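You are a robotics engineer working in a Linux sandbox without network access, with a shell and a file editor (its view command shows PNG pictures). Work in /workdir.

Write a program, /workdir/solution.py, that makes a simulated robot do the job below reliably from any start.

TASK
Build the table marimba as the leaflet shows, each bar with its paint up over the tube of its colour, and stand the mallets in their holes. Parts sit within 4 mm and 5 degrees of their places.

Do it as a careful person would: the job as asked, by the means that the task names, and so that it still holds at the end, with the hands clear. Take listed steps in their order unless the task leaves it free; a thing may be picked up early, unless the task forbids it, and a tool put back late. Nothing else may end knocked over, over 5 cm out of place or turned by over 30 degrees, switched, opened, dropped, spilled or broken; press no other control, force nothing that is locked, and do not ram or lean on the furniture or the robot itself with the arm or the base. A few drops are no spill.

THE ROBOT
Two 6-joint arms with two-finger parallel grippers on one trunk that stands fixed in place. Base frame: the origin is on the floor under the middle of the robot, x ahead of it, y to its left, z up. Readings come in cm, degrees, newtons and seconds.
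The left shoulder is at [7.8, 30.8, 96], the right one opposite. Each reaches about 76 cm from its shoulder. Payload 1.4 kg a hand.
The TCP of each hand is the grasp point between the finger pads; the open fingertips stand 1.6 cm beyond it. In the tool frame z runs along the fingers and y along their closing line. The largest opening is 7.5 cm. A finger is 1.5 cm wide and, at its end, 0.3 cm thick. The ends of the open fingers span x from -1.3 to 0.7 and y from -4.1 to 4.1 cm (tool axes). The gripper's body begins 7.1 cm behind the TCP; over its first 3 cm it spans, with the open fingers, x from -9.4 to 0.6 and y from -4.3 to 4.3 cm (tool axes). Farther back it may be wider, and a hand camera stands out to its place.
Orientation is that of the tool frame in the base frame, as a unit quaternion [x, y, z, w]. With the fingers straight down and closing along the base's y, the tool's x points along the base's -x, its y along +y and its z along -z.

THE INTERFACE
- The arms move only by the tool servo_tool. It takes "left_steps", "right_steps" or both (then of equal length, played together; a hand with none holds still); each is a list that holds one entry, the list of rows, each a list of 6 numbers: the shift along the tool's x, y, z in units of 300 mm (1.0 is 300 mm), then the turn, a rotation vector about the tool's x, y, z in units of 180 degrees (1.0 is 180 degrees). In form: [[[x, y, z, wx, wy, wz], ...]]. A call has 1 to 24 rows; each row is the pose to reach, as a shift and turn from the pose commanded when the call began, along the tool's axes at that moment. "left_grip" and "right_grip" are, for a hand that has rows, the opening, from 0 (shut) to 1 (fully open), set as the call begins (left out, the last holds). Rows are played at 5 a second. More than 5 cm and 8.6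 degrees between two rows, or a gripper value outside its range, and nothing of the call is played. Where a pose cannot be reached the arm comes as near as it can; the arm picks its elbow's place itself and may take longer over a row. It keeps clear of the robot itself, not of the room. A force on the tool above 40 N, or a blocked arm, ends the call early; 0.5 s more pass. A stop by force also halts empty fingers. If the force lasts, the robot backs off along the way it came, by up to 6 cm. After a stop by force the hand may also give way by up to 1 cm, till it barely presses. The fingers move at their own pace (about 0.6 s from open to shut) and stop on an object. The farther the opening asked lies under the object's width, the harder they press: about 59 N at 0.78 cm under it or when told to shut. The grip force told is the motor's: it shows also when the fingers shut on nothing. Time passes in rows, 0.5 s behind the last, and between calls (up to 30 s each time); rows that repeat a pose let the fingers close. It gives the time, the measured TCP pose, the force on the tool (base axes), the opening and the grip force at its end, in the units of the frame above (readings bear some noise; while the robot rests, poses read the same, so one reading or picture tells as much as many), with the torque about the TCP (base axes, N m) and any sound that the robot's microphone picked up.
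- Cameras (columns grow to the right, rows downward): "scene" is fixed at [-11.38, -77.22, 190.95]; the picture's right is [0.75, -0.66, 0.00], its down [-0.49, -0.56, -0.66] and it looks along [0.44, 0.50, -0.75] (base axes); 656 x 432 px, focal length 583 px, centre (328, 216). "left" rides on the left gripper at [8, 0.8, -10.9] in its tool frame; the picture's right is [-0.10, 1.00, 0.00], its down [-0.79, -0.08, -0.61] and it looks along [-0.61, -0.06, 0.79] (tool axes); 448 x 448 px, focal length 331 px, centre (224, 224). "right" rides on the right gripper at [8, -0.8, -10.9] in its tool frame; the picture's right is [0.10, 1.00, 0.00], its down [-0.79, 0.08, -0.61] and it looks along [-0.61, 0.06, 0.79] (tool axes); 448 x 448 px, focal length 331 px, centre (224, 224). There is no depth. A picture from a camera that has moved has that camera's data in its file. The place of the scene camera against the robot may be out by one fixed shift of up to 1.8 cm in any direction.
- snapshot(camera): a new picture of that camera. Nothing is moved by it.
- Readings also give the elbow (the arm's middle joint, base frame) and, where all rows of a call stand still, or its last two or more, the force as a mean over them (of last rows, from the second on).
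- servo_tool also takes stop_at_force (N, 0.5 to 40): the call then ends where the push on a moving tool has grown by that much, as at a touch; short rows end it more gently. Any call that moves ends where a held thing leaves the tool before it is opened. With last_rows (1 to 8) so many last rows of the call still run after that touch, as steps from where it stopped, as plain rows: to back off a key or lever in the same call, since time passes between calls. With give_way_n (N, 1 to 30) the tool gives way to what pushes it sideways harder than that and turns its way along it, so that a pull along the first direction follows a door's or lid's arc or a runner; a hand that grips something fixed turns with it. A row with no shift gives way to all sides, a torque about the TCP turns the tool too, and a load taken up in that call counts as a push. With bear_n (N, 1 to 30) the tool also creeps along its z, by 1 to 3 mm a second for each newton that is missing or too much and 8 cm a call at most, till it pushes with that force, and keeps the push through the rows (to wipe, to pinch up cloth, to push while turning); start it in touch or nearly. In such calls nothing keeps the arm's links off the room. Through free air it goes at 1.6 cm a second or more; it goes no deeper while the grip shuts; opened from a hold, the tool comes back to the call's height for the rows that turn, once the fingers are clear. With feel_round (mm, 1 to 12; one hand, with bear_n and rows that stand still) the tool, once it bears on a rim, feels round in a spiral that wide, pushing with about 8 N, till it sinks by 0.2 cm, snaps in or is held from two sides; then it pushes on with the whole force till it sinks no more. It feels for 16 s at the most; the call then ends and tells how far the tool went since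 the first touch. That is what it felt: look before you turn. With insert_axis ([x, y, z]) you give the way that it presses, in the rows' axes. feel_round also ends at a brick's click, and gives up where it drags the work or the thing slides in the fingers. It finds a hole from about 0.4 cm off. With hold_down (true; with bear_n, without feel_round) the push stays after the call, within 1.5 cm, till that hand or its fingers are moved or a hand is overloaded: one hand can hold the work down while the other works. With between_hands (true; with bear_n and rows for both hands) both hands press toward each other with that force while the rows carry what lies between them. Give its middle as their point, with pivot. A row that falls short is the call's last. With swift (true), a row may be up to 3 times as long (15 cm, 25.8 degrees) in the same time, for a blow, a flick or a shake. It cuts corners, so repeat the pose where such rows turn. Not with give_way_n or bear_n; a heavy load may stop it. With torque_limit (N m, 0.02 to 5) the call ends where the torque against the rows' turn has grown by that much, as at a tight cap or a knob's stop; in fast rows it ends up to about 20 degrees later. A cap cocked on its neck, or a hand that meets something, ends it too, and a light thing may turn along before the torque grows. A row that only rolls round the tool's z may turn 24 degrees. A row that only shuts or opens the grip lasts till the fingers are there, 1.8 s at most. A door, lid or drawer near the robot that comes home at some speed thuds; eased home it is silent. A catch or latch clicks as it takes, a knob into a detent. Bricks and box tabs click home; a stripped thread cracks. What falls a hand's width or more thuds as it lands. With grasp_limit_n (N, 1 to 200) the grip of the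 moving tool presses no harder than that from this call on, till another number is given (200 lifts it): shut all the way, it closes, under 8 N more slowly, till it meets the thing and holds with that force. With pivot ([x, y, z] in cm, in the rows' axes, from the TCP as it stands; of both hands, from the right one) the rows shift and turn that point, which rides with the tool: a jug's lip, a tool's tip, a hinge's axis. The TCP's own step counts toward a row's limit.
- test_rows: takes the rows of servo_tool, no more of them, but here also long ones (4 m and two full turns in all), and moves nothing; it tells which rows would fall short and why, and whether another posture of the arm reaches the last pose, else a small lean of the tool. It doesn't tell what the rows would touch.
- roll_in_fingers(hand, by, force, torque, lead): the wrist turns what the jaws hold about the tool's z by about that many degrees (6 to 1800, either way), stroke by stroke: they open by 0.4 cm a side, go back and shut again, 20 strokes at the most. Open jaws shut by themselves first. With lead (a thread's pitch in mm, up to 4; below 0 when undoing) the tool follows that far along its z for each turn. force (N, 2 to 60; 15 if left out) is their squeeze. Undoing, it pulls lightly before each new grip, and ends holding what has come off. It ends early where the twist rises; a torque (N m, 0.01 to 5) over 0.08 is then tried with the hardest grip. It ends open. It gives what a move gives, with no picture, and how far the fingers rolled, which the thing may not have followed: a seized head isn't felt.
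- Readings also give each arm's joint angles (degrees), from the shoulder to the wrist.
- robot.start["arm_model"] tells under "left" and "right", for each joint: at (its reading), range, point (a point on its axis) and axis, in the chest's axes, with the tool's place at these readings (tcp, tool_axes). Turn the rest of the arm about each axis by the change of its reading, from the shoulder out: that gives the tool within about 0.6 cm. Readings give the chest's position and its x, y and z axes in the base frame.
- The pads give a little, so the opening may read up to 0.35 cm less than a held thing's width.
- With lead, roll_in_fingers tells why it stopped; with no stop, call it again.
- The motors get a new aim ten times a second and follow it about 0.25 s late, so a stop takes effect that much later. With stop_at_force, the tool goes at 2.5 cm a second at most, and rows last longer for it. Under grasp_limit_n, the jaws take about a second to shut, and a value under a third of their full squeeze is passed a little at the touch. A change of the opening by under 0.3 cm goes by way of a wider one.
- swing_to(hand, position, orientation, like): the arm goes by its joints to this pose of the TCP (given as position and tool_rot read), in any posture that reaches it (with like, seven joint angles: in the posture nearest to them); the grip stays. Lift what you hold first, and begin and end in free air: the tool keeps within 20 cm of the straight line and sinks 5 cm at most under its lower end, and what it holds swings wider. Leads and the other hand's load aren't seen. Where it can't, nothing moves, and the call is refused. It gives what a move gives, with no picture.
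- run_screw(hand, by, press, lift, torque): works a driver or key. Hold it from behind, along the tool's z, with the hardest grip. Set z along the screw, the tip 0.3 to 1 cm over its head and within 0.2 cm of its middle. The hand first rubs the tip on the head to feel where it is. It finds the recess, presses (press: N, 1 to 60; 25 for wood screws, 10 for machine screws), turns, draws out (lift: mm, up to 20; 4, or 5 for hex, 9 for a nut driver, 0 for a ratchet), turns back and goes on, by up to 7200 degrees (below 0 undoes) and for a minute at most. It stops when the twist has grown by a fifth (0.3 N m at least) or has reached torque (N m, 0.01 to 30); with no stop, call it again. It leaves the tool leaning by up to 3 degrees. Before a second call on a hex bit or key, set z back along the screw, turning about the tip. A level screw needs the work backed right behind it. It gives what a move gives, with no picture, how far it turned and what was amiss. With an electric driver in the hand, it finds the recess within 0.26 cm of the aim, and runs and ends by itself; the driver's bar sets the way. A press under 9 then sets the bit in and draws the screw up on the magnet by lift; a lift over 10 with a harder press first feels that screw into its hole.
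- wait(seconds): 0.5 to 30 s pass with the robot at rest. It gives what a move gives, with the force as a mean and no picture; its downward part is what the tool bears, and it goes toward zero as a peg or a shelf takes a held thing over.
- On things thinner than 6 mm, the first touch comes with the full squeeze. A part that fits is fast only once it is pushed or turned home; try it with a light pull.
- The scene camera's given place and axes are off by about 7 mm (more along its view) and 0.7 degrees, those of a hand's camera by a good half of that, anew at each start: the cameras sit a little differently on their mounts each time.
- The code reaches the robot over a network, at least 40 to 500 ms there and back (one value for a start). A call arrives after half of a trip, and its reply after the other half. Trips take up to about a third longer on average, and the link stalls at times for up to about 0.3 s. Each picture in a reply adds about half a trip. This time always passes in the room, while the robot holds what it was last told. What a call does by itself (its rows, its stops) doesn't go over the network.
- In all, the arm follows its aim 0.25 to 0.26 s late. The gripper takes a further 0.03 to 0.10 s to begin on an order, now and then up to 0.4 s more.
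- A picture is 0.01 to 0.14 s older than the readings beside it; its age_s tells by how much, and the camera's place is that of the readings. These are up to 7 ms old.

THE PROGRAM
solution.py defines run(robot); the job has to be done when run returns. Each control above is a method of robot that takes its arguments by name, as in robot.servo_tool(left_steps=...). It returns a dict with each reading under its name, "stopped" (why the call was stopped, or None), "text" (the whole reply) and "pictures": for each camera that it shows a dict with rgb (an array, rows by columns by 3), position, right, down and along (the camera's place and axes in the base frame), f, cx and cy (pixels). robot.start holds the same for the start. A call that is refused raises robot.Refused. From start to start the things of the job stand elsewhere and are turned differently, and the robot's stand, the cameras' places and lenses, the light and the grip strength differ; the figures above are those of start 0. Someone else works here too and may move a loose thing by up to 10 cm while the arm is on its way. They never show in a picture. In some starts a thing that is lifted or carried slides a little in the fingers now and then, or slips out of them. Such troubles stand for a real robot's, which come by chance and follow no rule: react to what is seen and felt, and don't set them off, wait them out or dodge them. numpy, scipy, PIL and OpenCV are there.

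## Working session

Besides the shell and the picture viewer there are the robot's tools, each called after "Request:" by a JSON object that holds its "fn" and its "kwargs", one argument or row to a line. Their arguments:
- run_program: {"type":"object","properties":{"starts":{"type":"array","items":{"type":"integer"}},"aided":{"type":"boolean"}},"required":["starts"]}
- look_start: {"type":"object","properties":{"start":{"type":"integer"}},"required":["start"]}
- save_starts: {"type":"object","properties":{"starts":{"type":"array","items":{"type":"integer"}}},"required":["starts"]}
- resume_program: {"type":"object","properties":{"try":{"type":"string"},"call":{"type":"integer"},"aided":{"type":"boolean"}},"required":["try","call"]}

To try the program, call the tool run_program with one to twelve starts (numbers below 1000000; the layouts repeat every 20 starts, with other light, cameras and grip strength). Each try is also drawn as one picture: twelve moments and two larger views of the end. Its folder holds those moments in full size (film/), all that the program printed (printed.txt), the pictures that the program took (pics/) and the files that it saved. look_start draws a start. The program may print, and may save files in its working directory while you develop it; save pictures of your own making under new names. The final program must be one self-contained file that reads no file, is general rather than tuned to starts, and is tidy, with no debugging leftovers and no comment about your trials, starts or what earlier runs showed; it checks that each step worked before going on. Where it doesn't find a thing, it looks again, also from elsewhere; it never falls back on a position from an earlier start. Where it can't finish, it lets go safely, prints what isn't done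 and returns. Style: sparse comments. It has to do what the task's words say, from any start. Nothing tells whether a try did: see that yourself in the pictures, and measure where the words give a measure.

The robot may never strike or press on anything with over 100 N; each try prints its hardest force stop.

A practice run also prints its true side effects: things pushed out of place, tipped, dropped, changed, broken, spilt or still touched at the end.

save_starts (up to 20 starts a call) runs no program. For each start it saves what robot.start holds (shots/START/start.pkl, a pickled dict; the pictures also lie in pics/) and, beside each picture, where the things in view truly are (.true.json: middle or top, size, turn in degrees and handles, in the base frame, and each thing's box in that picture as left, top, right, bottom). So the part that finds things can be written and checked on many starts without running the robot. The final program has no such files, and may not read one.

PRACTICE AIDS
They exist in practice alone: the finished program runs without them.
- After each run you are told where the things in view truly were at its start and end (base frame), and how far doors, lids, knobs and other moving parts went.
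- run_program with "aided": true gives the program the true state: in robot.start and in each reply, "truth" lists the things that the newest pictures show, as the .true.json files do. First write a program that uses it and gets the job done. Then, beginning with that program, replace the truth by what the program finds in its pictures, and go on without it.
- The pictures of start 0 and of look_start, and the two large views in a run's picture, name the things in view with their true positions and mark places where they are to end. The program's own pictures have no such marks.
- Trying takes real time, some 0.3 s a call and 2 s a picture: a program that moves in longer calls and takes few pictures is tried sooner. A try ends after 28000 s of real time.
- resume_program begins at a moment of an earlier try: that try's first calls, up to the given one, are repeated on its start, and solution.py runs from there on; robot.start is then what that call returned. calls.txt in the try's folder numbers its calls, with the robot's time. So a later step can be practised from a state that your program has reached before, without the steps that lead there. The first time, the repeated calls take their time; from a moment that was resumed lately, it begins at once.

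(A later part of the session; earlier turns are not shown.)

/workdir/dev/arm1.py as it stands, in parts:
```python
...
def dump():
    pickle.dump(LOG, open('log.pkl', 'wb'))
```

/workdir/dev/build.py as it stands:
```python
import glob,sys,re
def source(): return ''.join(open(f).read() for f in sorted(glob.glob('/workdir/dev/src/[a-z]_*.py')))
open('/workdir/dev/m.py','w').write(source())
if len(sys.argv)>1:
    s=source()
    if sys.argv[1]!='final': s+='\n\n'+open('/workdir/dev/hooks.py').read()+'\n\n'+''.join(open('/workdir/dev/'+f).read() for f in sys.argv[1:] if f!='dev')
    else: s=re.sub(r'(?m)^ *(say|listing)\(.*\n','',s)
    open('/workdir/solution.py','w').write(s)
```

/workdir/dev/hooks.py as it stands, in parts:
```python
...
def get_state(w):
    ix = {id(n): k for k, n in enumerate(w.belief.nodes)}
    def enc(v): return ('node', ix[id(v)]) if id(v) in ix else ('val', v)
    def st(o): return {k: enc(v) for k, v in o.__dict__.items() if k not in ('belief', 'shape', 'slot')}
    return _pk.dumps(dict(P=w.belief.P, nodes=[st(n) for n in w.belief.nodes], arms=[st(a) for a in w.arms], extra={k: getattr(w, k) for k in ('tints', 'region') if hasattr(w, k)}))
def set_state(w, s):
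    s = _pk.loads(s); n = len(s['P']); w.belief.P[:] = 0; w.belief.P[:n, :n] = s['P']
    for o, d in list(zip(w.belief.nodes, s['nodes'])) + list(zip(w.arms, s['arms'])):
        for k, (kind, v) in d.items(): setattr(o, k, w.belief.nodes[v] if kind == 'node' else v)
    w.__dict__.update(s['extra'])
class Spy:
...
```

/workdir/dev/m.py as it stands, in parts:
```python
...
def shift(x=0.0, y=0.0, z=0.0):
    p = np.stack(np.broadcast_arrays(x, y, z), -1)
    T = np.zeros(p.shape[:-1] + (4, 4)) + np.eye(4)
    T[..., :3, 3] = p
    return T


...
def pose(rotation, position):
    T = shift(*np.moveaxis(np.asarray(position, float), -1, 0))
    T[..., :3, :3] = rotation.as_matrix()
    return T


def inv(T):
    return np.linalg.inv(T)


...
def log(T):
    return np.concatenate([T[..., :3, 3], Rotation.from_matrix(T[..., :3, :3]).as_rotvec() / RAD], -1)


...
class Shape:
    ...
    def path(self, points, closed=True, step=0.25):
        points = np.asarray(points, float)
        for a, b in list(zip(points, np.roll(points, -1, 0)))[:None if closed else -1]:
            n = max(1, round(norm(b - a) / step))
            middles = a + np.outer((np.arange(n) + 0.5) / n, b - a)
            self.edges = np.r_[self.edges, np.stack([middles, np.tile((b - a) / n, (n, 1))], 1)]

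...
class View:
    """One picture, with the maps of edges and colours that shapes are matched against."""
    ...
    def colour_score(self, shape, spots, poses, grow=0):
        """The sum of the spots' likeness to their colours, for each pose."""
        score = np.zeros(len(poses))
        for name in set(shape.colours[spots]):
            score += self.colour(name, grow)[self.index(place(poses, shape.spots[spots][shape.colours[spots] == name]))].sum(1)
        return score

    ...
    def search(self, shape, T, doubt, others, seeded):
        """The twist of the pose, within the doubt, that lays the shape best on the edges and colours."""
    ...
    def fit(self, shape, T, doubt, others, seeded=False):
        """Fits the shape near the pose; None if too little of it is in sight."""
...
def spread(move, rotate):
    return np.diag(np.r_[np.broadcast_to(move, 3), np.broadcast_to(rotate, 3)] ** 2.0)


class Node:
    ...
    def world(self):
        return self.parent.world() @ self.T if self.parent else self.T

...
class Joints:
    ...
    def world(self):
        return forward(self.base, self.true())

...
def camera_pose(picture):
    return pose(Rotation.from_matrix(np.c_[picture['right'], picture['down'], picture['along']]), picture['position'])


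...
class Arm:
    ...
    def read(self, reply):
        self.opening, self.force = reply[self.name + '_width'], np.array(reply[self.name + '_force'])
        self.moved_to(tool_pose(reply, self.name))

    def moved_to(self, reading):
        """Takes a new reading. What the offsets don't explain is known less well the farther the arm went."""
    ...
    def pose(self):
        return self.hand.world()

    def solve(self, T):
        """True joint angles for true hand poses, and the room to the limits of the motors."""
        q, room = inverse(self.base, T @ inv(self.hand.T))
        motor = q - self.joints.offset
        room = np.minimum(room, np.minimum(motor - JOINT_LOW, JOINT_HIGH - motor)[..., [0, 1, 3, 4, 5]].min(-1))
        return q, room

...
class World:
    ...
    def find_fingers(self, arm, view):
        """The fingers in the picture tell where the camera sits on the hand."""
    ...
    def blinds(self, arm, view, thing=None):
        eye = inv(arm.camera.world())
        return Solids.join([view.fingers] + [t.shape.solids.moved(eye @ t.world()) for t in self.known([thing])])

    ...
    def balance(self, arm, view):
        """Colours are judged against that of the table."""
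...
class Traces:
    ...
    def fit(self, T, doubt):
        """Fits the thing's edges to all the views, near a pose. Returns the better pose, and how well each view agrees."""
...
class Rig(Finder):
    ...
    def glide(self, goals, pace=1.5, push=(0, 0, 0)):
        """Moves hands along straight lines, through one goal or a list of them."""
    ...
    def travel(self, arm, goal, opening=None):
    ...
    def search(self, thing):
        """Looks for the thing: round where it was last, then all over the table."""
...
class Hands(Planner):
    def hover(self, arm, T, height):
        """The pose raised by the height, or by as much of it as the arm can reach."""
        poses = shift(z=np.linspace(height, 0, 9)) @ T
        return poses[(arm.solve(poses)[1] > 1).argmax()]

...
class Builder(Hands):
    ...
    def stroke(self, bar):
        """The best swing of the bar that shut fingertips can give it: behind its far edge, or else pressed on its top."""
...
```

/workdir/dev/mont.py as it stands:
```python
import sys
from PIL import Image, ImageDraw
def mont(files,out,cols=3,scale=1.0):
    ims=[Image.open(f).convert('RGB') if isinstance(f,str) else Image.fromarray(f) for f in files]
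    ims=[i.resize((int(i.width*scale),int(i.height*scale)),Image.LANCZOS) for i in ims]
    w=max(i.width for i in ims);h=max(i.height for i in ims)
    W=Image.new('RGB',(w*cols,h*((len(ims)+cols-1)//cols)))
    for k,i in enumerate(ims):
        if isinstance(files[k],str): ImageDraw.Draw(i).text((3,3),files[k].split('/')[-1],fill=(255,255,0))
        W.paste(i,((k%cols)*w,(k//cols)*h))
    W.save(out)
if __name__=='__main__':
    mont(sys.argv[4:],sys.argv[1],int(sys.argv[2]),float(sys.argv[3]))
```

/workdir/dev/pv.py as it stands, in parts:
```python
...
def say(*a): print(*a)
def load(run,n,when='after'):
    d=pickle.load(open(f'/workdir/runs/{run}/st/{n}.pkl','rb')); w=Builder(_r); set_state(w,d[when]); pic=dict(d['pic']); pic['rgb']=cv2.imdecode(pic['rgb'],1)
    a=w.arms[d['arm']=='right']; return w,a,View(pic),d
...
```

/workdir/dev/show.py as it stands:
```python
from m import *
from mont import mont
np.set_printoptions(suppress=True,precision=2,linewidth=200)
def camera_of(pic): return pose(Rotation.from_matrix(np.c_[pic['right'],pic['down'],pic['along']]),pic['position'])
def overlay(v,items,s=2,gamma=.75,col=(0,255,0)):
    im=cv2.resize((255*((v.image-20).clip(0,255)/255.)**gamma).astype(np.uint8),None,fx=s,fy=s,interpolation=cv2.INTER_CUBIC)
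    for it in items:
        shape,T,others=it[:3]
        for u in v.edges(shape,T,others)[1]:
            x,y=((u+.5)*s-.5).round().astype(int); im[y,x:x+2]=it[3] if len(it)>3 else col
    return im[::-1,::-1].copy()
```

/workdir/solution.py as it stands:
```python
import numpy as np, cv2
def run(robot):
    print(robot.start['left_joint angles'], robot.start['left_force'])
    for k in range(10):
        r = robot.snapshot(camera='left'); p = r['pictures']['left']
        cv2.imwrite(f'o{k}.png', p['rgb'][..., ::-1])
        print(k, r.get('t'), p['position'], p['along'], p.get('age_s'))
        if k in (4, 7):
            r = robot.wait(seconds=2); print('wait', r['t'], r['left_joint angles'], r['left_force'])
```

Request:
{"fn": "resume_program", "kwargs": {
  "try": "024_start115",
  "call": 486
}}

```text
start 115: the program ran to its end; ended at 819 s after 12 calls; force stops 0; side effects: none; picture: runs/025_start115/film.png
truly, at the start (base frame, cm): marimba frame middle [66.4, 0.2, 80.5], turned -85.0 degrees; pin rail middle [44.4, -0.8, 76.2], turned -86.0 degrees; marimba mallet middle [38.0, 12.4, 76.6], turned 0.0 degrees; pin rail middle [52.3, -3.6, 76.2], turned -92.0 degrees; marimba mallet middle [38.4, -17.7, 76.6], turned -1.0 degrees; red-rimmed bamboo tube middle [44.0, 36.4, 78.2], turned -90.0 degrees; red-tipped marimba bar middle [64.0, 34.7, 74.9], turned -6.0 degrees; orange-rimmed bamboo tube middle [44.0, 25.2, 77.8], turned -90.0 degrees; orange-tipped marimba bar middle [73.9, -33.3, 74.9], turned -27.0 degrees; yellow-rimmed bamboo tube middle [43.9, -38.2, 77.4], turned -90.0 degrees; yellow-tipped marimba bar middle [50.4, 33.8, 74.9], turned 6.0 degrees; green-rimmed bamboo tube middle [47.9, 48.1, 77.2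], turned -117.0 degrees; green-tipped marimba bar middle [72.7, 32.8, 74.9], turned 2.0 degrees; teal-rimmed bamboo tube middle [45.4, -26.6, 76.9], turned -92.0 degrees; teal-tipped marimba bar middle [50.8, -39.6, 74.9], turned 6.0 degrees; blue-rimmed bamboo tube middle [37.6, 29.4, 76.6], turned -94.0 degrees
truly, at the end (base frame, cm): marimba frame middle [66.4, 0.2, 80.5], turned -85.0 degrees; pin rail middle [70.8, 0.7, 87.4], turned -88.0 degrees; marimba mallet middle [38.0, 12.4, 76.6], turned 0.0 degrees; pin rail middle [61.9, -0.1, 87.4], turned -82.0 degrees; marimba mallet middle [38.4, -17.7, 76.6], turned -1.0 degrees; red-rimmed bamboo tube middle [64.9, 15.6, 81.3], turned -98.0 degrees; red-tipped marimba bar middle [64.9, 15.6, 88.0], turned -85.0 degrees; orange-rimmed bamboo tube middle [65.5, 11.2, 81.7], turned -128.0 degrees; orange-tipped marimba bar middle [73.9, -33.3, 74.9], turned -27.0 degrees; yellow-rimmed bamboo tube middle [65.8, 6.9, 82.1], turned -34.0 degrees; yellow-tipped marimba bar middle [65.7, 6.9, 88.0], turned 95.0 degrees; green-rimmed bamboo tube middle [66.2, 2.5, 82.3], turned -164.0 degrees; green-tipped marimba bar middle [72.4, 32.9, 74.9], turned 5.0 degrees; teal-rimmed bamboo tube middle [66.6, -2.0, 82.6], turned -45.0 degrees; teal-tipped marimba bar middle [50.8, -39.6, 74.9], turned 6.0 degrees; blue-rimmed bamboo tube middle [66.9, -6.3, 82.9], turned -125.0 degrees
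[-2.8, 50.0, 0.0, 65.6, 29.0, 89.2, -1.7] [3.2, 0.3, 0.3]
0 None [50.31 33.27 89.87] [ 0.9553 -0.0406 -0.2926] 0.022
1 None [50.3  33.26 89.86] [ 0.9552 -0.0406 -0.293 ] 0.024
2 None [50.11 33.25 89.73] [ 0.953  -0.0408 -0.3002] 0.047
3 None [50.   33.26 89.65] [ 0.9518 -0.0409 -0.3039] 0.029
4 None [50.   33.26 89.65] [ 0.9518 -0.0409 -0.304 ] 0.042
wait 814.2 [-2.8, 49.9, 0.0, 66.4, 29.0, 89.2, -1.7] [1.6, 0.5, -0.2]
5 None [49.99 33.24 89.65] [ 0.9517 -0.041  -0.3041] 0.022
6 None [49.99 33.24 89.65] [ 0.9517 -0.0411 -0.3041] 0.038
7 None [49.99 33.24 89.65] [ 0.9517 -0.0411 -0.3041] 0.03
wait 818.0 [-2.8, 49.9, 0.0, 66.5, 29.0, 89.2, -1.7] [1.6, 0.1, 0.5]
8 None [49.98 33.23 89.66] [ 0.9517 -0.0412 -0.3041] 0.047
9 None [49.98 33.23 89.66] [ 0.9517 -0.0412 -0.3041] 0.029
```

```bash
cd /workdir/runs/025_start115; python - <<'E'
import cv2,numpy as np
ims=[cv2.imread(f'o{k}.png') for k in range(10)]
g=[cv2.cvtColor(i,cv2.COLOR_BGR2GRAY).astype(np.float32) for i in ims]
t=g[9][300:400,80:360]
for k in range(10):
    r=cv2.matchTemplate(g[k],t,cv2.TM_CCOEFF_NORMED); print(k,cv2.minMaxLoc(r)[1::2])
cv2.imwrite('/workdir/tmp/a.png',np.hstack([ims[0],ims[1],ims[9]]))
E
```

```text
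0 (0.8678829073905945, (80, 300))
1 (0.9121699333190918, (80, 300))
2 (0.9809025526046753, (80, 299))
3 (0.9961801767349243, (80, 300))
4 (0.9965148568153381, (80, 300))
5 (0.9982348084449768, (80, 300))
6 (0.9980372786521912, (80, 300))
7 (0.9984689950942993, (80, 300))
8 (0.9992210268974304, (80, 300))
9 (1.0, (80, 300))
```

View /workdir/tmp/a.png

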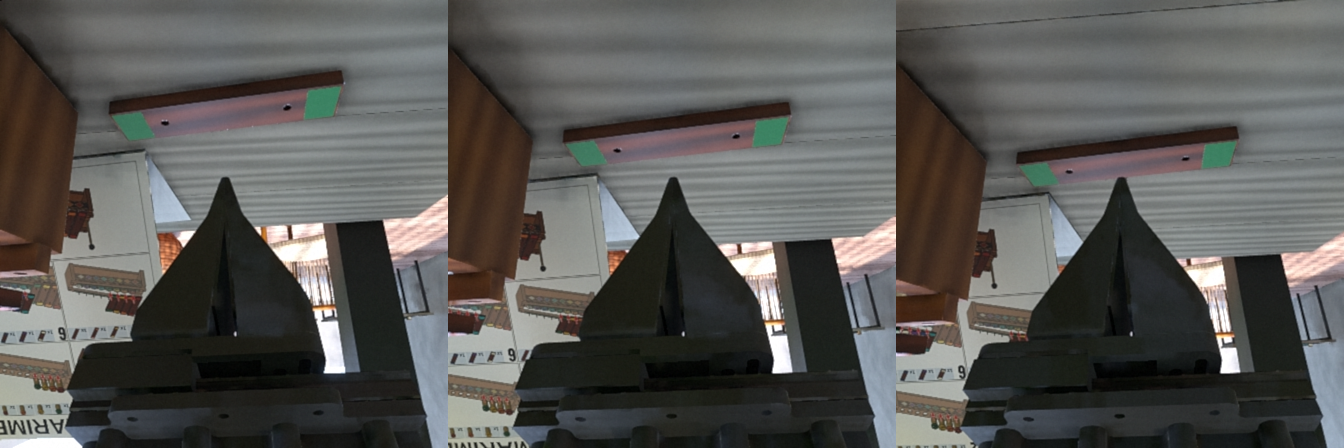

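```bash
cd /workdir/runs/025_start115; python - <<'E'
import cv2,numpy as np
for k in range(10):
    i=cv2.imread(f'o{k}.png').astype(int); m=(i[...,1]-i[...,2]>35)&(i[...,1]-i[...,0]>10); m[200:]=0; m[:,:250]=0
    print(k,np.argwhere(m).mean(0).round(1))
E
cat calls.txt | tail -13
```

```text
0 [102.3 321.2]
1 [131.7 321.1]
2 [151.5 321.3]
3 [154.4 321.3]
4 [154.4 321.3]
5 [154.3 321.5]
6 [154.4 321.5]
7 [154.4 321.6]
8 [154.3 321.8]
9 [154.3 321.9]
486 809.6 s servo_tool
487 809.9 s snapshot
488 810.2 s snapshot
489 810.6 s snapshot
490 811.0 s snapshot
491 811.4 s snapshot
492 814.2 s wait
493 814.5 s snapshot
494 814.8 s snapshot
495 815.2 s snapshot
496 818.0 s wait
497 818.3 s snapshot
498 818.6 s snapshot
```

```bash
cd /workdir/dev; cat > t_n.py <<'E'
import re,glob,pickle,sys
exec(open('/workdir/dev/pv.py').read().split("if __name__")[0])
for d in sorted(glob.glob('/workdir/runs/024_*')+glob.glob('/workdir/runs/021_*')):
    run=d.split('/')[-1]; last=''; tot=0; offs=None
    for l in open(d+'/log.txt'):
        if '] mv ' in l: last=l
        m=re.search(r'PIC (\d+) (\w+) at',l)
        if not m: continue
        fits=re.findall(r'(\??)([+-])([a-z ]+?) (\d+) e([\d.]+) c\S+ s(\d+)',l)
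        fits=[f for f in fits if not f[0] and f[2]!='fing']
        L=sum(int(f[3]) for f in fits); tot+=1
        if L>100 and sum(int(f[3])*float(f[4]) for f in fits)/L<0.5:
            w,a,v,dd=load(run,int(m[1]),'before')
            print(run,m[1],m[2],'L',L,'q',a.joints.q.round().astype(int),'off',a.joints.offset.round(1)[1:],'n',re.search(r'n=\d+',last)[0],'last',re.search(r'last (\[.*?\])',last)[1],[f[2] for f in fits][:2])
    w,a,v,dd=load(run,tot-1,'after'); print('   ',run,tot,[x.joints.offset.round(1) for x in w.arms])
E
python t_n.py | cut -c1-230
```

```text
    021_start1 322 [array([-1.1, -0.1,  0.3, -0.4, -0.2,  4.3]), array([ 0.1,  1. , -0.6,  2.9, -3.9,  0.6])]
    021_start10 301 [array([ 2.6,  0.7, -0.3,  1.9, -3.6,  4.3]), array([ 0.4,  0.1,  0.1, -1.5,  1.1,  0.9])]
    021_start2 323 [array([-1.4, -0.7,  1.2, -1.4,  0.9, -1.1]), array([-0.9,  0.9, -0.3,  3.4, -0.7, -2.5])]
    021_start3 286 [array([-1. , -0. ,  0.4, -0.5,  1.8,  3.4]), array([-0.2,  0.5,  0. ,  1.3, -1.3, -1. ])]
    021_start4 315 [array([ 1.7,  0.8, -0.5,  2.7, -1.7, -0.3]), array([-0.3,  0.3,  0.1, -0.4,  3.3, -1.8])]
    021_start5 328 [array([ 0.9,  0.9, -0.3,  4. , -0. , -2.2]), array([ 1.4, -0. ,  0.3,  0.4, -1.2,  0.1])]
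    021_start6 124 [array([ 1.4,  0.9, -0.2,  2.7, -0.8,  0.8]), array([ 1.1,  0.4, -0.1,  0. , -0.6, -2. ])]
    021_start7 329 [array([ 0.1,  0.1,  0.1, -0.7,  0.9, -0.4]), array([-0.5,  0.5, -0.3, -0.8,  2.5,  1.4])]
    024_start108 286 [array([ 1. ,  0.6, -0. ,  2.3,  1.3, -0.9]), array([ 1.6, -0.3,  0.9, -2.2, -0.3,  1.3])]
    024_start111 315 [array([ 0.2,  0.4, -0.1, -0.5,  0.9, -1. ]), array([ 0.2,  0.1,  0.4, -1.9,  0.9,  1.7])]
    024_start112 298 [array([-0.5,  0.5, -0.1, -0.5,  0.1, -4. ]), array([ 0.2,  0.4,  0.4,  0.1, -1.8, -0.9])]
    024_start113 354 [array([-1.8, -0.5,  0.9, -1.8,  2. , -0.8]), array([-1.4,  1.4, -1. ,  3.5,  0.4, -1.7])]
    024_start114 318 [array([ 0.1,  0.2,  0.1, -0.6, -1.2,  0. ]), array([-0.1,  0.3,  0.1, -0. , -0.7,  1. ])]
024_start115 197 left L 329 q [ 2 53 47 45  0 -1] off [ 0.9 -0.7  5.   0.5  1.1] n n=9 last [-0.33 -1.52  1.81  0.28 -0.67 -2.62] ['frame', 'red bar']
024_start115 203 left L 222 q [  6  74  25  31  -3 -34] off [ 0.9 -0.7  5.1  0.5  1.1] n n=5 last [-0.66  2.4  -3.71 -0.24  2.84 -0.21] ['green bar']
024_start115 204 left L 353 q [ 3 50 52 43 -1 -2] off [ 0.9 -0.7  5.1  0.5  1.1] n n=7 last [-0.3  -1.93  2.81  0.47  0.22  2.85] ['frame', 'red bar']
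024_start115 218 left L 326 q [ 3 52 48 44 -1 -2] off [ 0.9 -0.8  5.2  0.5  1.1] n n=7 last [-0.31 -2.02  2.69  1.08  0.19  2.91] ['frame', 'red bar']
024_start115 234 left L 229 q [  6  74  24  32  -3 -34] off [ 0.9 -0.8  5.2  0.5  1.1] n n=5 last [-0.67  2.49 -3.79 -0.3   2.81 -0.16] ['green bar']
024_start115 235 left L 353 q [ 3 51 51 43 -1 -1] off [ 0.9 -0.8  5.2  0.5  1.1] n n=7 last [-0.32 -1.96  2.88  0.41  0.22  2.87] ['frame', 'red bar']
024_start115 245 left L 325 q [ 3 53 46 44 -1 -2] off [ 1.  -0.9  5.2  0.5  1.1] n n=8 last [-0.25 -1.61  2.3   1.16  0.13  2.48] ['frame', 'red bar']
    024_start115 376 [array([ 0.7,  0.9, -0.9,  5.3,  0.5,  1.1]), array([ 0.5,  0.2, -0. ,  2.1,  0.6,  1.1])]
    024_start116 305 [array([0.5, 0.2, 0.4, 0.5, 0.9, 0.1]), array([ 0.3,  0.6, -0.3, -0.1,  0.2, -5.7])]
024_start117 271 right L 697 q [ 21  59  27  53  -9 -10] off [ 0.1  0.4 -3.3  0.2  0.3] n n=6 last [-0.04 -0.12  0.73 -0.48  0.1  -0.02] ['frame', 'purple bar']
    024_start117 303 [array([ 1. ,  0.5, -0.2, -1.5, -1. , -0.1]), array([ 0.4,  0.1,  0.4, -3.3,  0.2,  0.3])]
    024_start118 262 [array([-1.1, -0.2,  0.5,  0.6,  0.8,  1.9]), array([-0.8,  0.9, -0.6,  3.9, -0.2,  0.3])]
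    024_start119 302 [array([-0.8,  0.1,  0.1,  1.5,  1.5,  2.9]), array([-0.7,  0.6, -0.3,  3.4, -0.1, -1.2])]
```

```bash
cd /workdir/dev; cat > t_m2.py <<'E'
exec(open('/workdir/dev/pv.py').read().split("if __name__")[0])
import json
for k,c in ((0,487),(1,488),(2,489),(3,490),(9,498)):
    w,a,v,d=load('024_start115',204,'before')
    f=glob.glob(f'/workdir/runs/025_start115/pics/*_left.json'); f.sort()
    pic=json.load(open(f[len(f)-10+k])); pic['rgb']=cv2.imread(f'/workdir/runs/025_start115/o{k}.png')[...,::-1].copy(); v=View(pic)
    a.moved_to(camera_pose(pic)@inv(a.mount)); a.fingers_seen=99; w.find_fingers(a,v); w.balance(a,v)
    bar=w.bars[3]; q0=a.joints.offset.copy()
    def cost(off):
        a.joints.offset=q0+off; eye=inv(a.camera.world()); s=0
        for t in (bar,w.frame):
            f=v.fit(t.shape,eye@t.world(),spread(.08,.3),w.blinds(a,v,t))
            if f: s+=f.length*(f.edges-.3)
        return s
    res=[]
    for j in (1,2,3):
        for o in np.arange(-7,7.1,.33):
            off=np.zeros(6); off[j]=o; res.append((cost(off),j,round(float(o),1)))
    print(k,'q',a.joints.q.round(1),[(round(s),j,o) for s,j,o in sorted(res)[::-1][:6]])
E
python t_m2.py
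```

```text
0 q [ 2.8 50.  51.9 42.7 -0.8 -1.6] [(159, 2, -3.0), (157, 2, -2.7), (154, 2, -3.4), (98, 1, -3.0), (90, 1, -2.7), (72, 1, -3.4)]
1 q [ 2.8 50.  51.9 42.7 -0.8 -1.6] [(161, 2, -1.4), (160, 2, -1.1), (160, 2, -0.7), (158, 1, -1.1), (156, 1, -0.7), (142, 3, -1.4)]
2 q [ 2.8 49.9 52.4 42.7 -0.8 -1.6] [(163, 3, -0.1), (163, 3, -0.4), (162, 2, -0.1), (162, 1, -0.1), (161, 2, 0.3), (158, 2, -0.4)]
3 q [ 2.8 49.9 52.7 42.7 -0.8 -1.6] [(164, 3, -0.1), (163, 3, 0.3), (162, 2, -0.1), (160, 3, -0.4), (160, 2, 0.3), (159, 1, -0.1)]
9 q [ 2.8 49.8 52.8 42.7 -0.8 -1.6] [(163, 3, -0.4), (162, 2, -0.1), (162, 1, -0.1), (161, 3, -0.1), (161, 2, 0.3), (160, 3, 0.3)]
```

```bash
cd /workdir/dev; cat > x_exp.py <<'E'

def run(robot):
    robot = Spy(robot); w = Builder(robot)
    set_state(w, _pk.load(open('/workdir/runs/024_start115/st/204.pkl', 'rb'))['before'])
    for a in w.arms: a.read(robot.start)
    a, bar, out = w.arms[0], w.bars[3], []
    def burst(tag, n=5):
        for k in range(n):
            pic = dict(robot.snapshot(camera='left')['pictures']['left'])
            a.moved_to(camera_pose(pic) @ inv(a.mount)); out.append((tag, k, get_state(w), pic))
    try:
        robot.wait(seconds=2)
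        s = w.stroke(bar); T = bar.world() @ s.path[0]; back = a.pose()
        say('stroke', s.score, a.solve(T)[0])
        for rep in range(2):
            w.travel(a, w.hover(a, T, 3.5), 0); burst('travel', 7)
            w.glide({a: shift(z=1.4) @ T}, 0.6); burst('down', 6)
            w.glide({a: shift(z=4.4) @ T}); burst('up', 6)
            w.travel(a, back, 0); burst('back', 4)
    except Exception: say(_tb.format_exc())
    _pk.dump(out, open('burst.pkl', 'wb'))
E
python build.py x_exp.py; cat > t_m3.py <<'E'
exec(open('/workdir/dev/pv.py').read().split("if __name__")[0])
for tag,k,st,pic in pickle.load(open(f'/workdir/runs/{sys.argv[1]}/burst.pkl','rb')):
    w=Builder(_r); set_state(w,st); a=w.arms[0]; v=View(pic); a.fingers_seen=99; w.find_fingers(a,v); w.balance(a,v)
    bar=w.bars[3]; q0=a.joints.offset.copy()
    def cost(o):
        a.joints.offset=q0+[0,0,o,0,0,0]; eye=inv(a.camera.world())
        return v.colour_score(bar.shape,np.arange(len(bar.shape.spots)),(eye@bar.world())[None])[0]+(lambda f:20*f.edges if f else 0)(v.fit(bar.shape,eye@bar.world(),spread(.1,.3),w.blinds(a,v,bar)))
    res=sorted((cost(o),round(float(o),1)) for o in np.arange(-7,7.1,.33))[::-1]
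    a.joints.offset=q0
    print(tag,k,'q',a.joints.q.round(1)[1:4],'z',a.pose()[2,3].round(2),'err',[o for s,o in res[:3]],round(res[0][0]))
E
```

```text
(no output)
```

Request:
{"fn": "resume_program", "kwargs": {
  "try": "024_start115",
  "call": 486
}}

```text
start 115: the program ran to its end; ended at 849 s after 55 calls; force stops 0; side effects: none; picture: runs/026_start115/film.png
truly, at the start (base frame, cm): marimba frame middle [66.4, 0.2, 80.5], turned -85.0 degrees; pin rail middle [44.4, -0.8, 76.2], turned -86.0 degrees; marimba mallet middle [38.0, 12.4, 76.6], turned 0.0 degrees; pin rail middle [52.3, -3.6, 76.2], turned -92.0 degrees; marimba mallet middle [38.4, -17.7, 76.6], turned -1.0 degrees; red-rimmed bamboo tube middle [44.0, 36.4, 78.2], turned -90.0 degrees; red-tipped marimba bar middle [64.0, 34.7, 74.9], turned -6.0 degrees; orange-rimmed bamboo tube middle [44.0, 25.2, 77.8], turned -90.0 degrees; orange-tipped marimba bar middle [73.9, -33.3, 74.9], turned -27.0 degrees; yellow-rimmed bamboo tube middle [43.9, -38.2, 77.4], turned -90.0 degrees; yellow-tipped marimba bar middle [50.4, 33.8, 74.9], turned 6.0 degrees; green-rimmed bamboo tube middle [47.9, 48.1, 77.2], turned -117.0 degrees; green-tipped marimba bar middle [72.7, 32.8, 74.9], turned 2.0 degrees; teal-rimmed bamboo tube middle [45.4, -26.6, 76.9], turned -92.0 degrees; teal-tipped marimba bar middle [50.8, -39.6, 74.9], turned 6.0 degrees; blue-rimmed bamboo tube middle [37.6, 29.4, 76.6], turned -94.0 degrees
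truly, at the end (base frame, cm): marimba frame middle [66.4, 0.2, 80.5], turned -85.0 degrees; pin rail middle [70.8, 0.7, 87.4], turned -88.0 degrees; marimba mallet middle [38.0, 12.4, 76.6], turned 0.0 degrees; pin rail middle [61.9, -0.1, 87.4], turned -82.0 degrees; marimba mallet middle [38.4, -17.7, 76.6], turned -1.0 degrees; red-rimmed bamboo tube middle [64.9, 15.6, 81.3], turned -98.0 degrees; red-tipped marimba bar middle [64.9, 15.6, 88.0], turned -85.0 degrees; orange-rimmed bamboo tube middle [65.5, 11.2, 81.7], turned -128.0 degrees; orange-tipped marimba bar middle [73.9, -33.3, 74.9], turned -27.0 degrees; yellow-rimmed bamboo tube middle [65.8, 6.9, 82.1], turned -34.0 degrees; yellow-tipped marimba bar middle [65.7, 6.9, 88.0], turned 95.0 degrees; green-rimmed bamboo tube middle [66.2, 2.5, 82.3], turned -164.0 degrees; green-tipped marimba bar middle [72.4, 32.9, 74.9], turned 5.0 degrees; teal-rimmed bamboo tube middle [66.6, -2.0, 82.6], turned -45.0 degrees; teal-tipped marimba bar middle [50.8, -39.6, 74.9], turned 6.0 degrees; blue-rimmed bamboo tube middle [66.9, -6.3, 82.9], turned -125.0 degrees
```

```bash
cd /workdir/dev; cut -c1-200 ../runs/026_start115/log.txt; python t_m3.py 026_start115
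```

```text
[1 t=812] stroke 0.2893102823949747 [  7.23  77.82  24.32  32.91  -2.8  -32.8 ]
[2 t=818] mv left n=7 to [72.16 39.97 80.07] err [-0.12 -0.14 -0.65] dq [-0.13 -0.03  1.5  -1.38  0.19  0.4 ] last [ 0.3   2.01 -2.39 -0.86 -0.22 -2.72] F [-4.3 -0.5  0.8] w 0.0 
[10 t=823] mv left n=5 to [72.16 39.96 77.97] err [0.25 0.02 0.39] dq [-0.   -0.26  0.07 -0.55 -0.07 -0.2 ] last [ 0.02  0.32 -0.03 -0.22 -0.03 -0.07] F [-4.  -1.2  0.1] w 0.0 
[17 t=826] mv left n=3 to [72.16 39.96 80.97] err [-0.09  0.28  0.15] dq [ 0.26 -0.04 -0.37  0.59 -0.07 -0.12] last [-0.01 -0.49 -0.91  1.64  0.03  0.02] F [ 1.   0.8 -0.6] w 0.0 
[24 t=831] mv left n=7 to [61.31 33.52 84.42] err [ 0.02 -0.04  0.13] dq [-0.05  0.09 -0.5   0.51  0.01 -0.06] last [-0.34 -2.01  2.56  0.73  0.23  2.82] F [ 2.1  0.8 -1. ] w 0.0 
[29 t=835] mv left n=7 to [72.16 39.96 80.07] err [-0.04  0.04 -0.67] dq [ 0.    0.64  0.16 -0.64  0.17  0.14] last [ 0.31  2.   -2.35 -0.92 -0.21 -2.73] F [-3.9 -0.6 -1.2] w 0.0 
[37 t=839] mv left n=5 to [72.16 39.96 77.97] err [-0.05  0.01 -0.06] dq [ 0.06  0.05 -0.06  0.19 -0.2  -0.06] last [-0.01  0.21  0.17 -0.3  -0.   -0.04] F [0.1 0.9 0.9] w 0.0 
[44 t=843] mv left n=4 to [72.16 39.96 80.97] err [-0.05 -0.12 -0.07] dq [-0.09  0.36 -0.77  0.79 -0.05 -0.1 ] last [-0.01 -0.41 -0.58  0.93  0.04 -0.01] F [-0.7 -0.1 -0.8] w 0.0 
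[51 t=848] mv left n=7 to [61.31 33.52 84.42] err [ 0.44 -0.05  0.65] dq [-0.12  0.19 -1.64  0.82  0.1  -0.14] last [-0.3  -2.01  2.54  0.74  0.22  2.8 ] F [2.9 0.2 0.1] w 0.0 
travel 0 q [73.7 24.8 31.4] z 79.46 err [0.9, 0.6, 0.3] 23
travel 1 q [73.6 24.7 31.2] z 79.77 err [-0.1, 0.3, 0.6] 23
travel 2 q [73.6 24.7 31.2] z 79.78 err [0.3, -0.1, 0.6] 23
travel 3 q [73.6 24.7 31.2] z 79.78 err [0.3, -0.1, 0.6] 23
travel 4 q [73.6 24.7 31.2] z 79.78 err [0.3, -0.1, 0.6] 23
travel 5 q [73.6 24.7 31.2] z 79.78 err [0.3, -0.1, 0.6] 23
travel 6 q [73.5 24.7 31.2] z 79.79 err [0.3, 0.6, -0.1] 23
down 0 q [75.1 25.1 28.8] z 78.39 err [-0.1, 0.3, -0.4] 19
down 1 q [75.1 25.  28.9] z 78.39 err [-0.1, 0.3, -0.4] 19
down 2 q [75.1 25.  28.8] z 78.39 err [-0.1, 0.3, -0.4] 18
down 3 q [75.1 25.  28.9] z 78.4 err [-0.1, 0.3, -0.4] 18
down 4 q [75.1 25.  28.9] z 78.4 err [-0.1, 0.3, -0.4] 20
down 5 q [75.1 25.  28.9] z 78.41 err [-0.1, 0.3, -0.4] 20
up 0 q [73.  22.6 34.5] z 81.1 err [0.6, 0.3, 0.9] 25
up 1 q [73.  22.6 34.5] z 81.1 err [0.6, 0.3, 0.9] 25
up 2 q [72.9 22.6 34.5] z 81.11 err [0.6, 0.3, 0.9] 24
up 3 q [72.9 22.6 34.5] z 81.11 err [0.6, 0.3, 0.9] 19
up 4 q [72.9 22.6 34.5] z 81.11 err [0.6, 0.3, 0.9] 25
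up 5 q [72.9 22.6 34.5] z 81.11 err [0.3, 0.6, 0.9] 19
back 0 q [50.2 50.9 43.5] z 84.67 err [-0.1, -0.4, 0.3] 33
back 1 q [50.1 51.2 43.4] z 84.54 err [-0.1, 0.3, -0.4] 34
back 2 q [50.1 51.2 43.4] z 84.54 err [-0.1, 0.3, -0.4] 34
back 3 q [50.1 51.2 43.4] z 84.54 err [-0.1, 0.3, -0.4] 34
travel 0 q [74.2 23.8 31.8] z 79.5 err [1.3, 0.9, 1.6] 22
travel 1 q [74.2 23.4 31.7] z 79.78 err [-0.1, 0.3, 0.6] 19
travel 2 q [74.2 23.4 31.7] z 79.8 err [0.3, 0.6, -0.1] 23
travel 3 q [74.2 23.4 31.7] z 79.8 err [0.3, 0.6, -0.1] 24
travel 4 q [74.2 23.4 31.7] z 79.8 err [0.3, 0.6, -0.1] 24
travel 5 q [74.2 23.4 31.7] z 79.8 err [0.3, 0.6, -0.1] 17
travel 6 q [74.2 23.3 31.7] z 79.8 err [0.3, 0.6, -0.1] 24
down 0 q [75.6 24.5 29.9] z 77.89 err [-0.1, 0.3, -0.4] 17
down 1 q [75.6 24.5 29.9] z 77.88 err [-0.1, 0.3, -0.4] 17
down 2 q [75.6 24.5 29.9] z 77.88 err [-0.1, 0.3, -0.4] 17
down 3 q [75.6 24.5 30. ] z 77.88 err [-0.1, 0.3, -0.4] 17
down 4 q [75.6 24.6 29.9] z 77.87 err [-0.1, 0.3, -0.4] 17
down 5 q [75.6 24.6 29.9] z 77.86 err [-0.1, 0.3, -0.4] 17
up 0 q [73.1 22.8 34.3] z 80.88 err [0.3, 0.6, 0.9] 24
up 1 q [73.1 22.7 34.3] z 80.9 err [0.3, 0.6, 0.9] 23
up 2 q [73.1 22.7 34.3] z 80.91 err [0.6, 0.3, 0.9] 23
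up 3 q [73.1 22.8 34.3] z 80.91 err [0.3, 0.6, 0.9] 23
up 4 q [73.1 22.7 34.3] z 80.92 err [0.6, 0.3, 0.9] 24
up 5 q [73.1 22.7 34.3] z 80.93 err [0.6, 0.3, -0.1] 23
back 0 q [50.2 50.7 43.6] z 84.82 err [-1.4, -1.7, -1.1] 33
back 1 q [50.1 50.9 43.6] z 84.76 err [-0.1, -0.4, 0.3] 33
back 2 q [50.1 50.9 43.6] z 84.75 err [-0.1, 0.3, -0.4] 34
back 3 q [50.1 50.9 43.6] z 84.74 err [-0.1, -0.4, 0.3] 34
```

```bash
cd /workdir/dev; sed -n '/^\[857 /,/^\[870 /p' ../runs/024_start113/log.txt | cut -c1-200; echo; sed -n '/^\[738 /,/^\[760 /p' ../runs/024_start117/log.txt | cut -c1-260
```

```text
[857 t=1383] PIC 345 left at [55.32 24.24 96.13] corr [-0.02  0.17 -0.17  0.06  0.02 -0.08] 0.4s +frame 170 e0.94 c0.0/0.0/0 s1 | +mallet 42 e0.93 c-0.2/0.0/6 s2 | +red bar 192 e0.92 c0.8/0.8/15 s4 | 
[857 t=1383] LOCATE mallet (array([59.22, 16.86, 90.82]), 2) (np.int64(3), False) [(10.6, [2.7, 2.6, 2.8, 2.5], 1.5), (3.2, [0.1, 3.1], 14.0), (0.6, [1.3], 14.0)]
[857 t=1383] FIT_IN mallet at [59.22 16.86 90.82] left score 1.18 tilt 64 hold [-0.42  0.15 -2.78] goal [59.3  16.84 90.82] yaw 2
[859 t=1394] mv left n=25 to [58.97 16.71 92.95] err [-0.24  1.94 -0.88] dq [ 1.18  0.06  0.42  1.66  2.32 -0.21] last [-0.87  0.65 -0.23 -1.89 -0.96  0.19] F [-2.2  4.1  0.8] w 2.78 
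[860 t=1394] PIC 346 left at [58.73 18.88 92.17] corr [-0.14  0.28 -0.05 -0.28  0.07  0.26] 0.2s +frame 60 e0.83 c0.0/0.0/0 s4 | +mallet 43 e0.83 c-1.0/0.0/4 s2 | +red bar 129 e0.70 c-1.0/-1.0/8 s0 | 
[861 t=1395] mv left n=3 to [58.83 16.67 90.18] err [0.73 2.21 1.7 ] dq [ 1.38 -1.47 -0.42  0.03  3.55 -0.06] last [-0.58  1.09  0.56 -2.34 -0.26 -0.35] F [-7.1  6.   4.6] w 2.75 
[862 t=1395] PIC 347 left at [59.52 18.95 91.96] corr [-0.12  0.1  -0.05 -0.07 -0.05  0.17] 0.2s +frame 62 e0.87 c0.0/0.0/0 s2 | +mallet 42 e0.75 c-1.0/0.0/4 s1 | +red bar 86 e0.70 c-0.5/-1.0/4 s0 | +
[863 t=1397] mv left n=5 to [58.87 16.7  88.88] err [1.07 2.25 2.77] dq [ 1.16 -2.05 -0.13 -1.96  4.75 -0.12] last [-0.21  0.56  0.08 -0.34 -0.52  0.02] F [-9.6  8.6  8.3] w 2.72 
[864 t=1397] PIC 348 left at [59.91 19.   91.69] corr [-0.07  0.1  -0.03  0.01 -0.24 -0.01] 0.2s +frame 62 e0.83 c0.0/0.0/0 s2 | +mallet 41 e0.66 c-1.0/0.0/4 s0 | +red bar 79 e0.63 c-1.0/0.0/3 s1 | -r
[865 t=1400] mv left n=10 to [58.91 16.7  87.99] err [1.33 2.48 2.76] dq [ 1.09 -1.49 -0.36 -2.82  6.08  0.09] last [-0.08  0.25 -0.02  0.06 -0.29  0.  ] F [-12.2   8.6   7.5] w 2.69 
[866 t=1402] mv left n=4 to [58.91 16.72 88.  ] err [1.1  2.63 1.78] dq [ 0.91 -0.59 -0.02 -3.03  6.97 -0.01] last [-0.22  0.37 -0.01  0.58 -1.24 -0.06] F [-3.1  8.2  6.5] w 2.72 
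[868 t=1406] mv left n=7 to [59.34 17.67 93.26] err [-0.8  -0.12 -1.89] dq [-0.62  1.08  0.66  1.35  0.8  -0.2 ] last [ 0.   -0.58 -0.45  1.02  0.    0.  ] F [-0.3  2.9 -2.6] w 0.0 
[868 t=1406] TROUBLE the mallet is not between the fingers ['fit_in:1618', 'take:1532', 'inspect:1487', '<genexpr>:1487', 'inspect_hand:1491']
[868 t=1406] RECOVER 
[870 t=1409] mv left n=3 to [58.6  17.93 94.42] err [-0.59 -0.04 -1.47] dq [-0.4   0.89  0.37  1.3   0.5  -0.25] last [ 0.   -0.91 -0.95  1.86  0.    0.  ] F [-0.3  1.9 -2.4] w 0.99 

[738 t=1208] mv right n=7 to [ 66.64 -18.27  87.47] err [ 0.02 -0.05 -0.  ] dq [-0.02  0.05  0.28 -0.8  -0.33 -0.05] last [ 0.02  0.5  -0.25 -0.14 -0.    0.11] F [-0.3  0.1  0.3] w 0.86 
[738 t=1208]   DEEP [ 0.06 -0.06 -0.02] [array([-0.3,  0.1,  0.3])]
[740 t=1211] mv right n=5 to [ 64.94 -22.98  89.97] err [ 0.04 -0.08 -0.08] dq [-0.06 -0.22  0.15  1.06 -0.01  0.84] last [-0.79 -0.69  0.79 -1.04  0.75 -0.99] F [ 0.8 -1.8 -0.6] w 2.35 
[741 t=1211] PIC 293 right at [ 64.92 -23.16  89.84] corr [ 0.05  0.05 -0.02 -0.04 -0.41  0.51] 0.3s +frame 88 e0.75 c0.2/-0.4/5 s2 | +mallet 104 e0.83 c0.3/0.8/27 s2 | +white bar 87 e0.73 c-0.5/0.0/3 s6 | -purple bar 30 e0.41 c-0.0/0.0/2 s1 | +blue bar 29 e0.
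[741 t=1211] RESULT mallet [-0.03  0.06  0.45 -0.74 -1.02  0.01]
[741 t=1211] CHECKPOINT 741 advance
[742 t=1217] mv right n=23 to [ 29.97 -42.05 100.  ] err [-0.15  0.04  0.24] dq [-0.   -0.6   0.11  0.17 -0.08  0.03] last [-0.27 -1.02  0.25  2.71 -1.33  0.5 ] F [ 0.2 -0.5 -0.9] w 2.35 
[742 t=1217] LOCATE mallet False (0, False) [(4.1, [20.2, -1.6, -2.0, -2.3], 14.0), (3.5, [19.0, -2.3, -1.6, -2.1], 14.0), (2.7, [19.1, -1.7, -2.2, -2.9], 14.0)]
[742 t=1217] CHECKPOINT 742 advance
[742 t=1217] SEARCH mallet
[743 t=1222] mv right n=13 to [ 56.03 -20.19  98.45] err [-0.02 -0.04 -0.18] dq [-0.25  0.14  0.1  -0.01  0.65  0.08] last [ 1.33  0.66 -0.48 -1.67  0.02 -0.38] F [-1.3 -0.3 -1.3] w 0.0 
[744 t=1222] LOCATE mallet (array([ 67.03, -17.64,  90.57]), 1) (np.int64(1), False) [(4.1, [0.8, 3.1], 1.5), (1.9, [2.9, 0.5], 14.0), (1.6, [3.3], 14.0)]
[744 t=1222] PIC 294 right at [ 55.84 -20.2   98.39] corr [ 0.01  0.05 -0.16  0.11 -0.08 -0.17] 0.8s +frame 256 e0.89 c0.6/0.9/14 s1 | +white bar 151 e0.46 c1.0/1.0/16 s7 | +purple bar 145 e0.80 c1.0/1.0/16 s1 | +blue bar 110 e0.88 c0.9/0.7/14 s3 | +rail 98 e0
[745 t=1226] mv right n=13 to [ 30.   -42.04  99.88] err [-0.07 -0.01  0.24] dq [ 0.07 -0.44 -0.1   0.16 -0.23  0.03] last [-1.69 -0.82  0.62  2.09 -0.04  0.45] F [ 0.7 -0.7  0. ] w 0.0 
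[745 t=1226] LOCATE mallet (array([ 67.03, -17.64,  90.57]), 1) (np.int64(1), False) [(3.8, [0.8, 2.9], 1.5), (1.9, [2.9, 0.4], 14.0), (1.6, [3.2], 14.0)]
[746 t=1230] mv right n=12 to [ 53.43 -30.46 101.71] err [ 0.07 -0.08 -0.27] dq [-0.01  0.31  0.05 -0.17 -0.28 -0.16] last [ 0.77  0.79 -1.   -1.03  1.26  1.35] F [-1.2  0.  -1.3] w 0.0 
[747 t=1230] LOCATE mallet (array([63.2 , -8.42, 78.25]), 91) (np.int64(2), np.False_) [(6.1, [1.4, 3.1, 2.4], 14.0), (0.7, [1.4], 14.0), (0.6, [1.2], 14.0)]
[747 t=1230] PIC 295 right at [ 53.26 -30.61 101.62] corr [ 0.07  0.04 -0.25  0.19 -0.23  0.04] 1.2s +frame 488 e0.72 c0.8/1.0/43 s3 | +white bar 115 e0.67 c0.7/0.8/16 s3 | +purple bar 91 e0.89 c0.9/1.0/16 s0 | +white tube 17 e0.76 c-1.0/-1.0/7 s0 | +blue bar 
[747 t=1230] LOCATE mallet (array([61.89, -9.12, 79.78]), 97) (np.int64(2), np.False_) [(6.3, [1.3, 3.0, 2.6], 14.0), (6.1, [1.5, 3.1, 2.3], 14.0), (5.2, [0.7, 2.9, 1.9], 14.0)]
[747 t=1230] TROUBLE no way to mount the mallet
[747 t=1230] RECOVER 
[747 t=1230] SEARCH mallet
[748 t=1238] mv right n=8 to [ 54.73 -12.21  90.41] err [-0.16 -0.07 -0.1 ] dq [-0.12 -0.04  0.25  0.21  0.4   0.16] last [ 1.93  1.78 -1.48  0.33 -2.01 -2.87] F [-3.6 -2.  -0.9] w 0.0 
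[749 t=1238] PIC 296 right at [ 54.5  -12.35  90.28] corr [ 0.07 -0.06  0.03  0.11 -0.19 -0.02] 0.3s +frame 529 e0.84 c0.8/0.6/31 s1 | +white bar 131 e0.55 c0.1/1.0/16 s4 | -purple bar 33 e0.53 c0.0/0.0/0 s1 | +mallet 60 e0.92 c0.2/0.0/10 s0 | +blue bar 73 e0.
[750 t=1241] mv right n=7 to [ 55.13 -13.2   86.26] err [0.18 0.05 0.19] dq [ 0.05 -0.04 -0.21 -0.17 -0.15 -0.03] last [-0.    1.2   1.63 -2.82  0.    0.  ] F [-0.3 -0.3  0.5] w 0.0 
[751 t=1241] PIC 297 right at [ 55.3  -13.32  86.55] corr [-0.04 -0.11 -0.06 -0.07  0.13 -0.09] 0.4s +frame 614 e0.81 c0.8/0.7/39 s1 | -mallet 72 e0.33 c-0.5/-0.6/11 s8 | -white bar 127 e0.46 c-0.1/0.8/16 s5 | -white tube 11 e0.65 c-1.0/-1.0/4 s0 | -purple bar
[752 t=1244] mv right n=10 to [53.44 -7.04 86.19] err [0.07 0.09 0.13] dq [-0.01 -0.14  0.03 -0.24  0.19 -0.04] last [ 0.    1.02  1.69 -2.71  0.    0.  ] F [-0.4 -0.8  0.3] w 0.0 
[753 t=1244] PIC 298 right at [53.51 -6.98 86.29] corr [-0.03 -0.01  0.04 -0.06 -0.12 -0.15] 0.3s +frame 451 e0.85 c0.7/0.4/26 s1 | +rail 166 e0.69 c-1.0/-1.0/7 s1 | -mallet 88 e0.55 c-1.0/-1.0/24 s4 | -blue bar 18 e0.19 c0.0/0.0/0 s0 | -teal bar 110 e0.43 c-1
[753 t=1244] LOCATE mallet False (0, False) [(2.2, [4.4], 14.0), (1.9, [3.8], 14.0), (1.8, [3.6], 14.0)]
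[754 t=1250] mv right n=15 to [ 55.67 -24.41  93.56] err [-0.07 -0.04 -0.24] dq [ 0.04  0.04  0.41 -0.24 -0.3  -0.34] last [-1.22  0.32 -1.2   1.67  2.11  3.86] F [-1.8 -0.1 -0.9] w 0.0 
[755 t=1250] LOCATE mallet False (0, False) [(1.5, [3.0], 14.0), (1.3, [2.7], 14.0), (1.3, [2.6], 14.0)]
[755 t=1250] PIC 299 right at [ 55.5  -24.59  93.46] corr [ 0.04  0.05 -0.13  0.1   0.06 -0.11] 1.6s +frame 509 e0.72 c0.3/0.9/48 s1 | +white bar 127 e0.65 c0.6/0.3/14 s3 | -white tube 26 e0.67 c-1.0/-1.0/8 s0 | +purple bar 57 e0.89 c1.0/1.0/9 s0 | +blue bar 5
[756 t=1256] mv right n=14 to [48.23 -7.6  96.1 ] err [ 0.04 -0.02  0.41] dq [-0.12 -0.44 -0.13  0.01  0.28  0.19] last [ 1.01 -0.14 -0.03  0.1  -1.42 -3.56] F [0.2 0.5 0.4] w 0.0 
[757 t=1256] LOCATE mallet (array([ 66.98, -17.69,  90.57]), 2) (np.int64(3), False) [(12.1, [3.8, 3.9, 1.9, 2.9], 1.5), (0.3, [2.9, -1.1], 14.0), (0.1, [2.4, -1.1], 14.0)]
[757 t=1256] PIC 300 right at [48.25 -7.66 96.48] corr [ 0.01 -0.03  0.1  -0.03 -0.27 -0.14] 1.6s +frame 511 e0.83 c0.6/0.9/33 s2 | +rail 92 e0.77 c0.6/0.6/6 s1 | +blue bar 85 e0.67 c1.0/1.0/12 s1 | +teal bar 135 e0.59 c1.0/1.0/16 s1 | +purple bar 27 e0.77 c0.
[758 t=1261] mv right n=14 to [ 30.01 -41.98 100.08] err [-0.07  0.03  0.24] dq [ 0.05 -0.52 -0.01  0.1  -0.09  0.03] last [-2.69 -1.62  1.97  0.5   0.6   2.32] F [ 1.5 -1.1  1. ] w 0.0 
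[758 t=1261] LOCATE mallet (array([ 66.98, -17.69,  90.57]), 2) (np.int64(3), False) [(12.1, [3.8, 3.8, 1.9, 2.9], 1.5), (-0.1, [2.6, -1.4], 14.0), (-0.1, [2.3, -1.2], 14.0)]
[758 t=1261] LOOK_OVER 
[759 t=1266] mv right n=12 to [ 49.06 -16.19 106.87] err [ 0.11  0.14 -0.29] dq [-0.06  0.75 -0.58  0.3   0.52  0.03] last [ 1.75  0.77 -1.56 -0.43  0.03 -0.36] F [0.4 0.  0.2] w 0.0 
[760 t=1266] PIC 301 right at [ 48.96 -16.05 106.57] corr [ 0.17  0.04 -0.07  0.12 -0.42 -0.14] 0.3s +frame 453 e0.76 c0.9/0.8/39 s3 | +mallet 72 e0.97 c0.1/0.2/28 s0 | +white bar 119 e0.62 c0.9/1.0/16 s3 | +purple bar 120 e0.86 c1.0/1.0/16 s0 | +blue bar 122 
```

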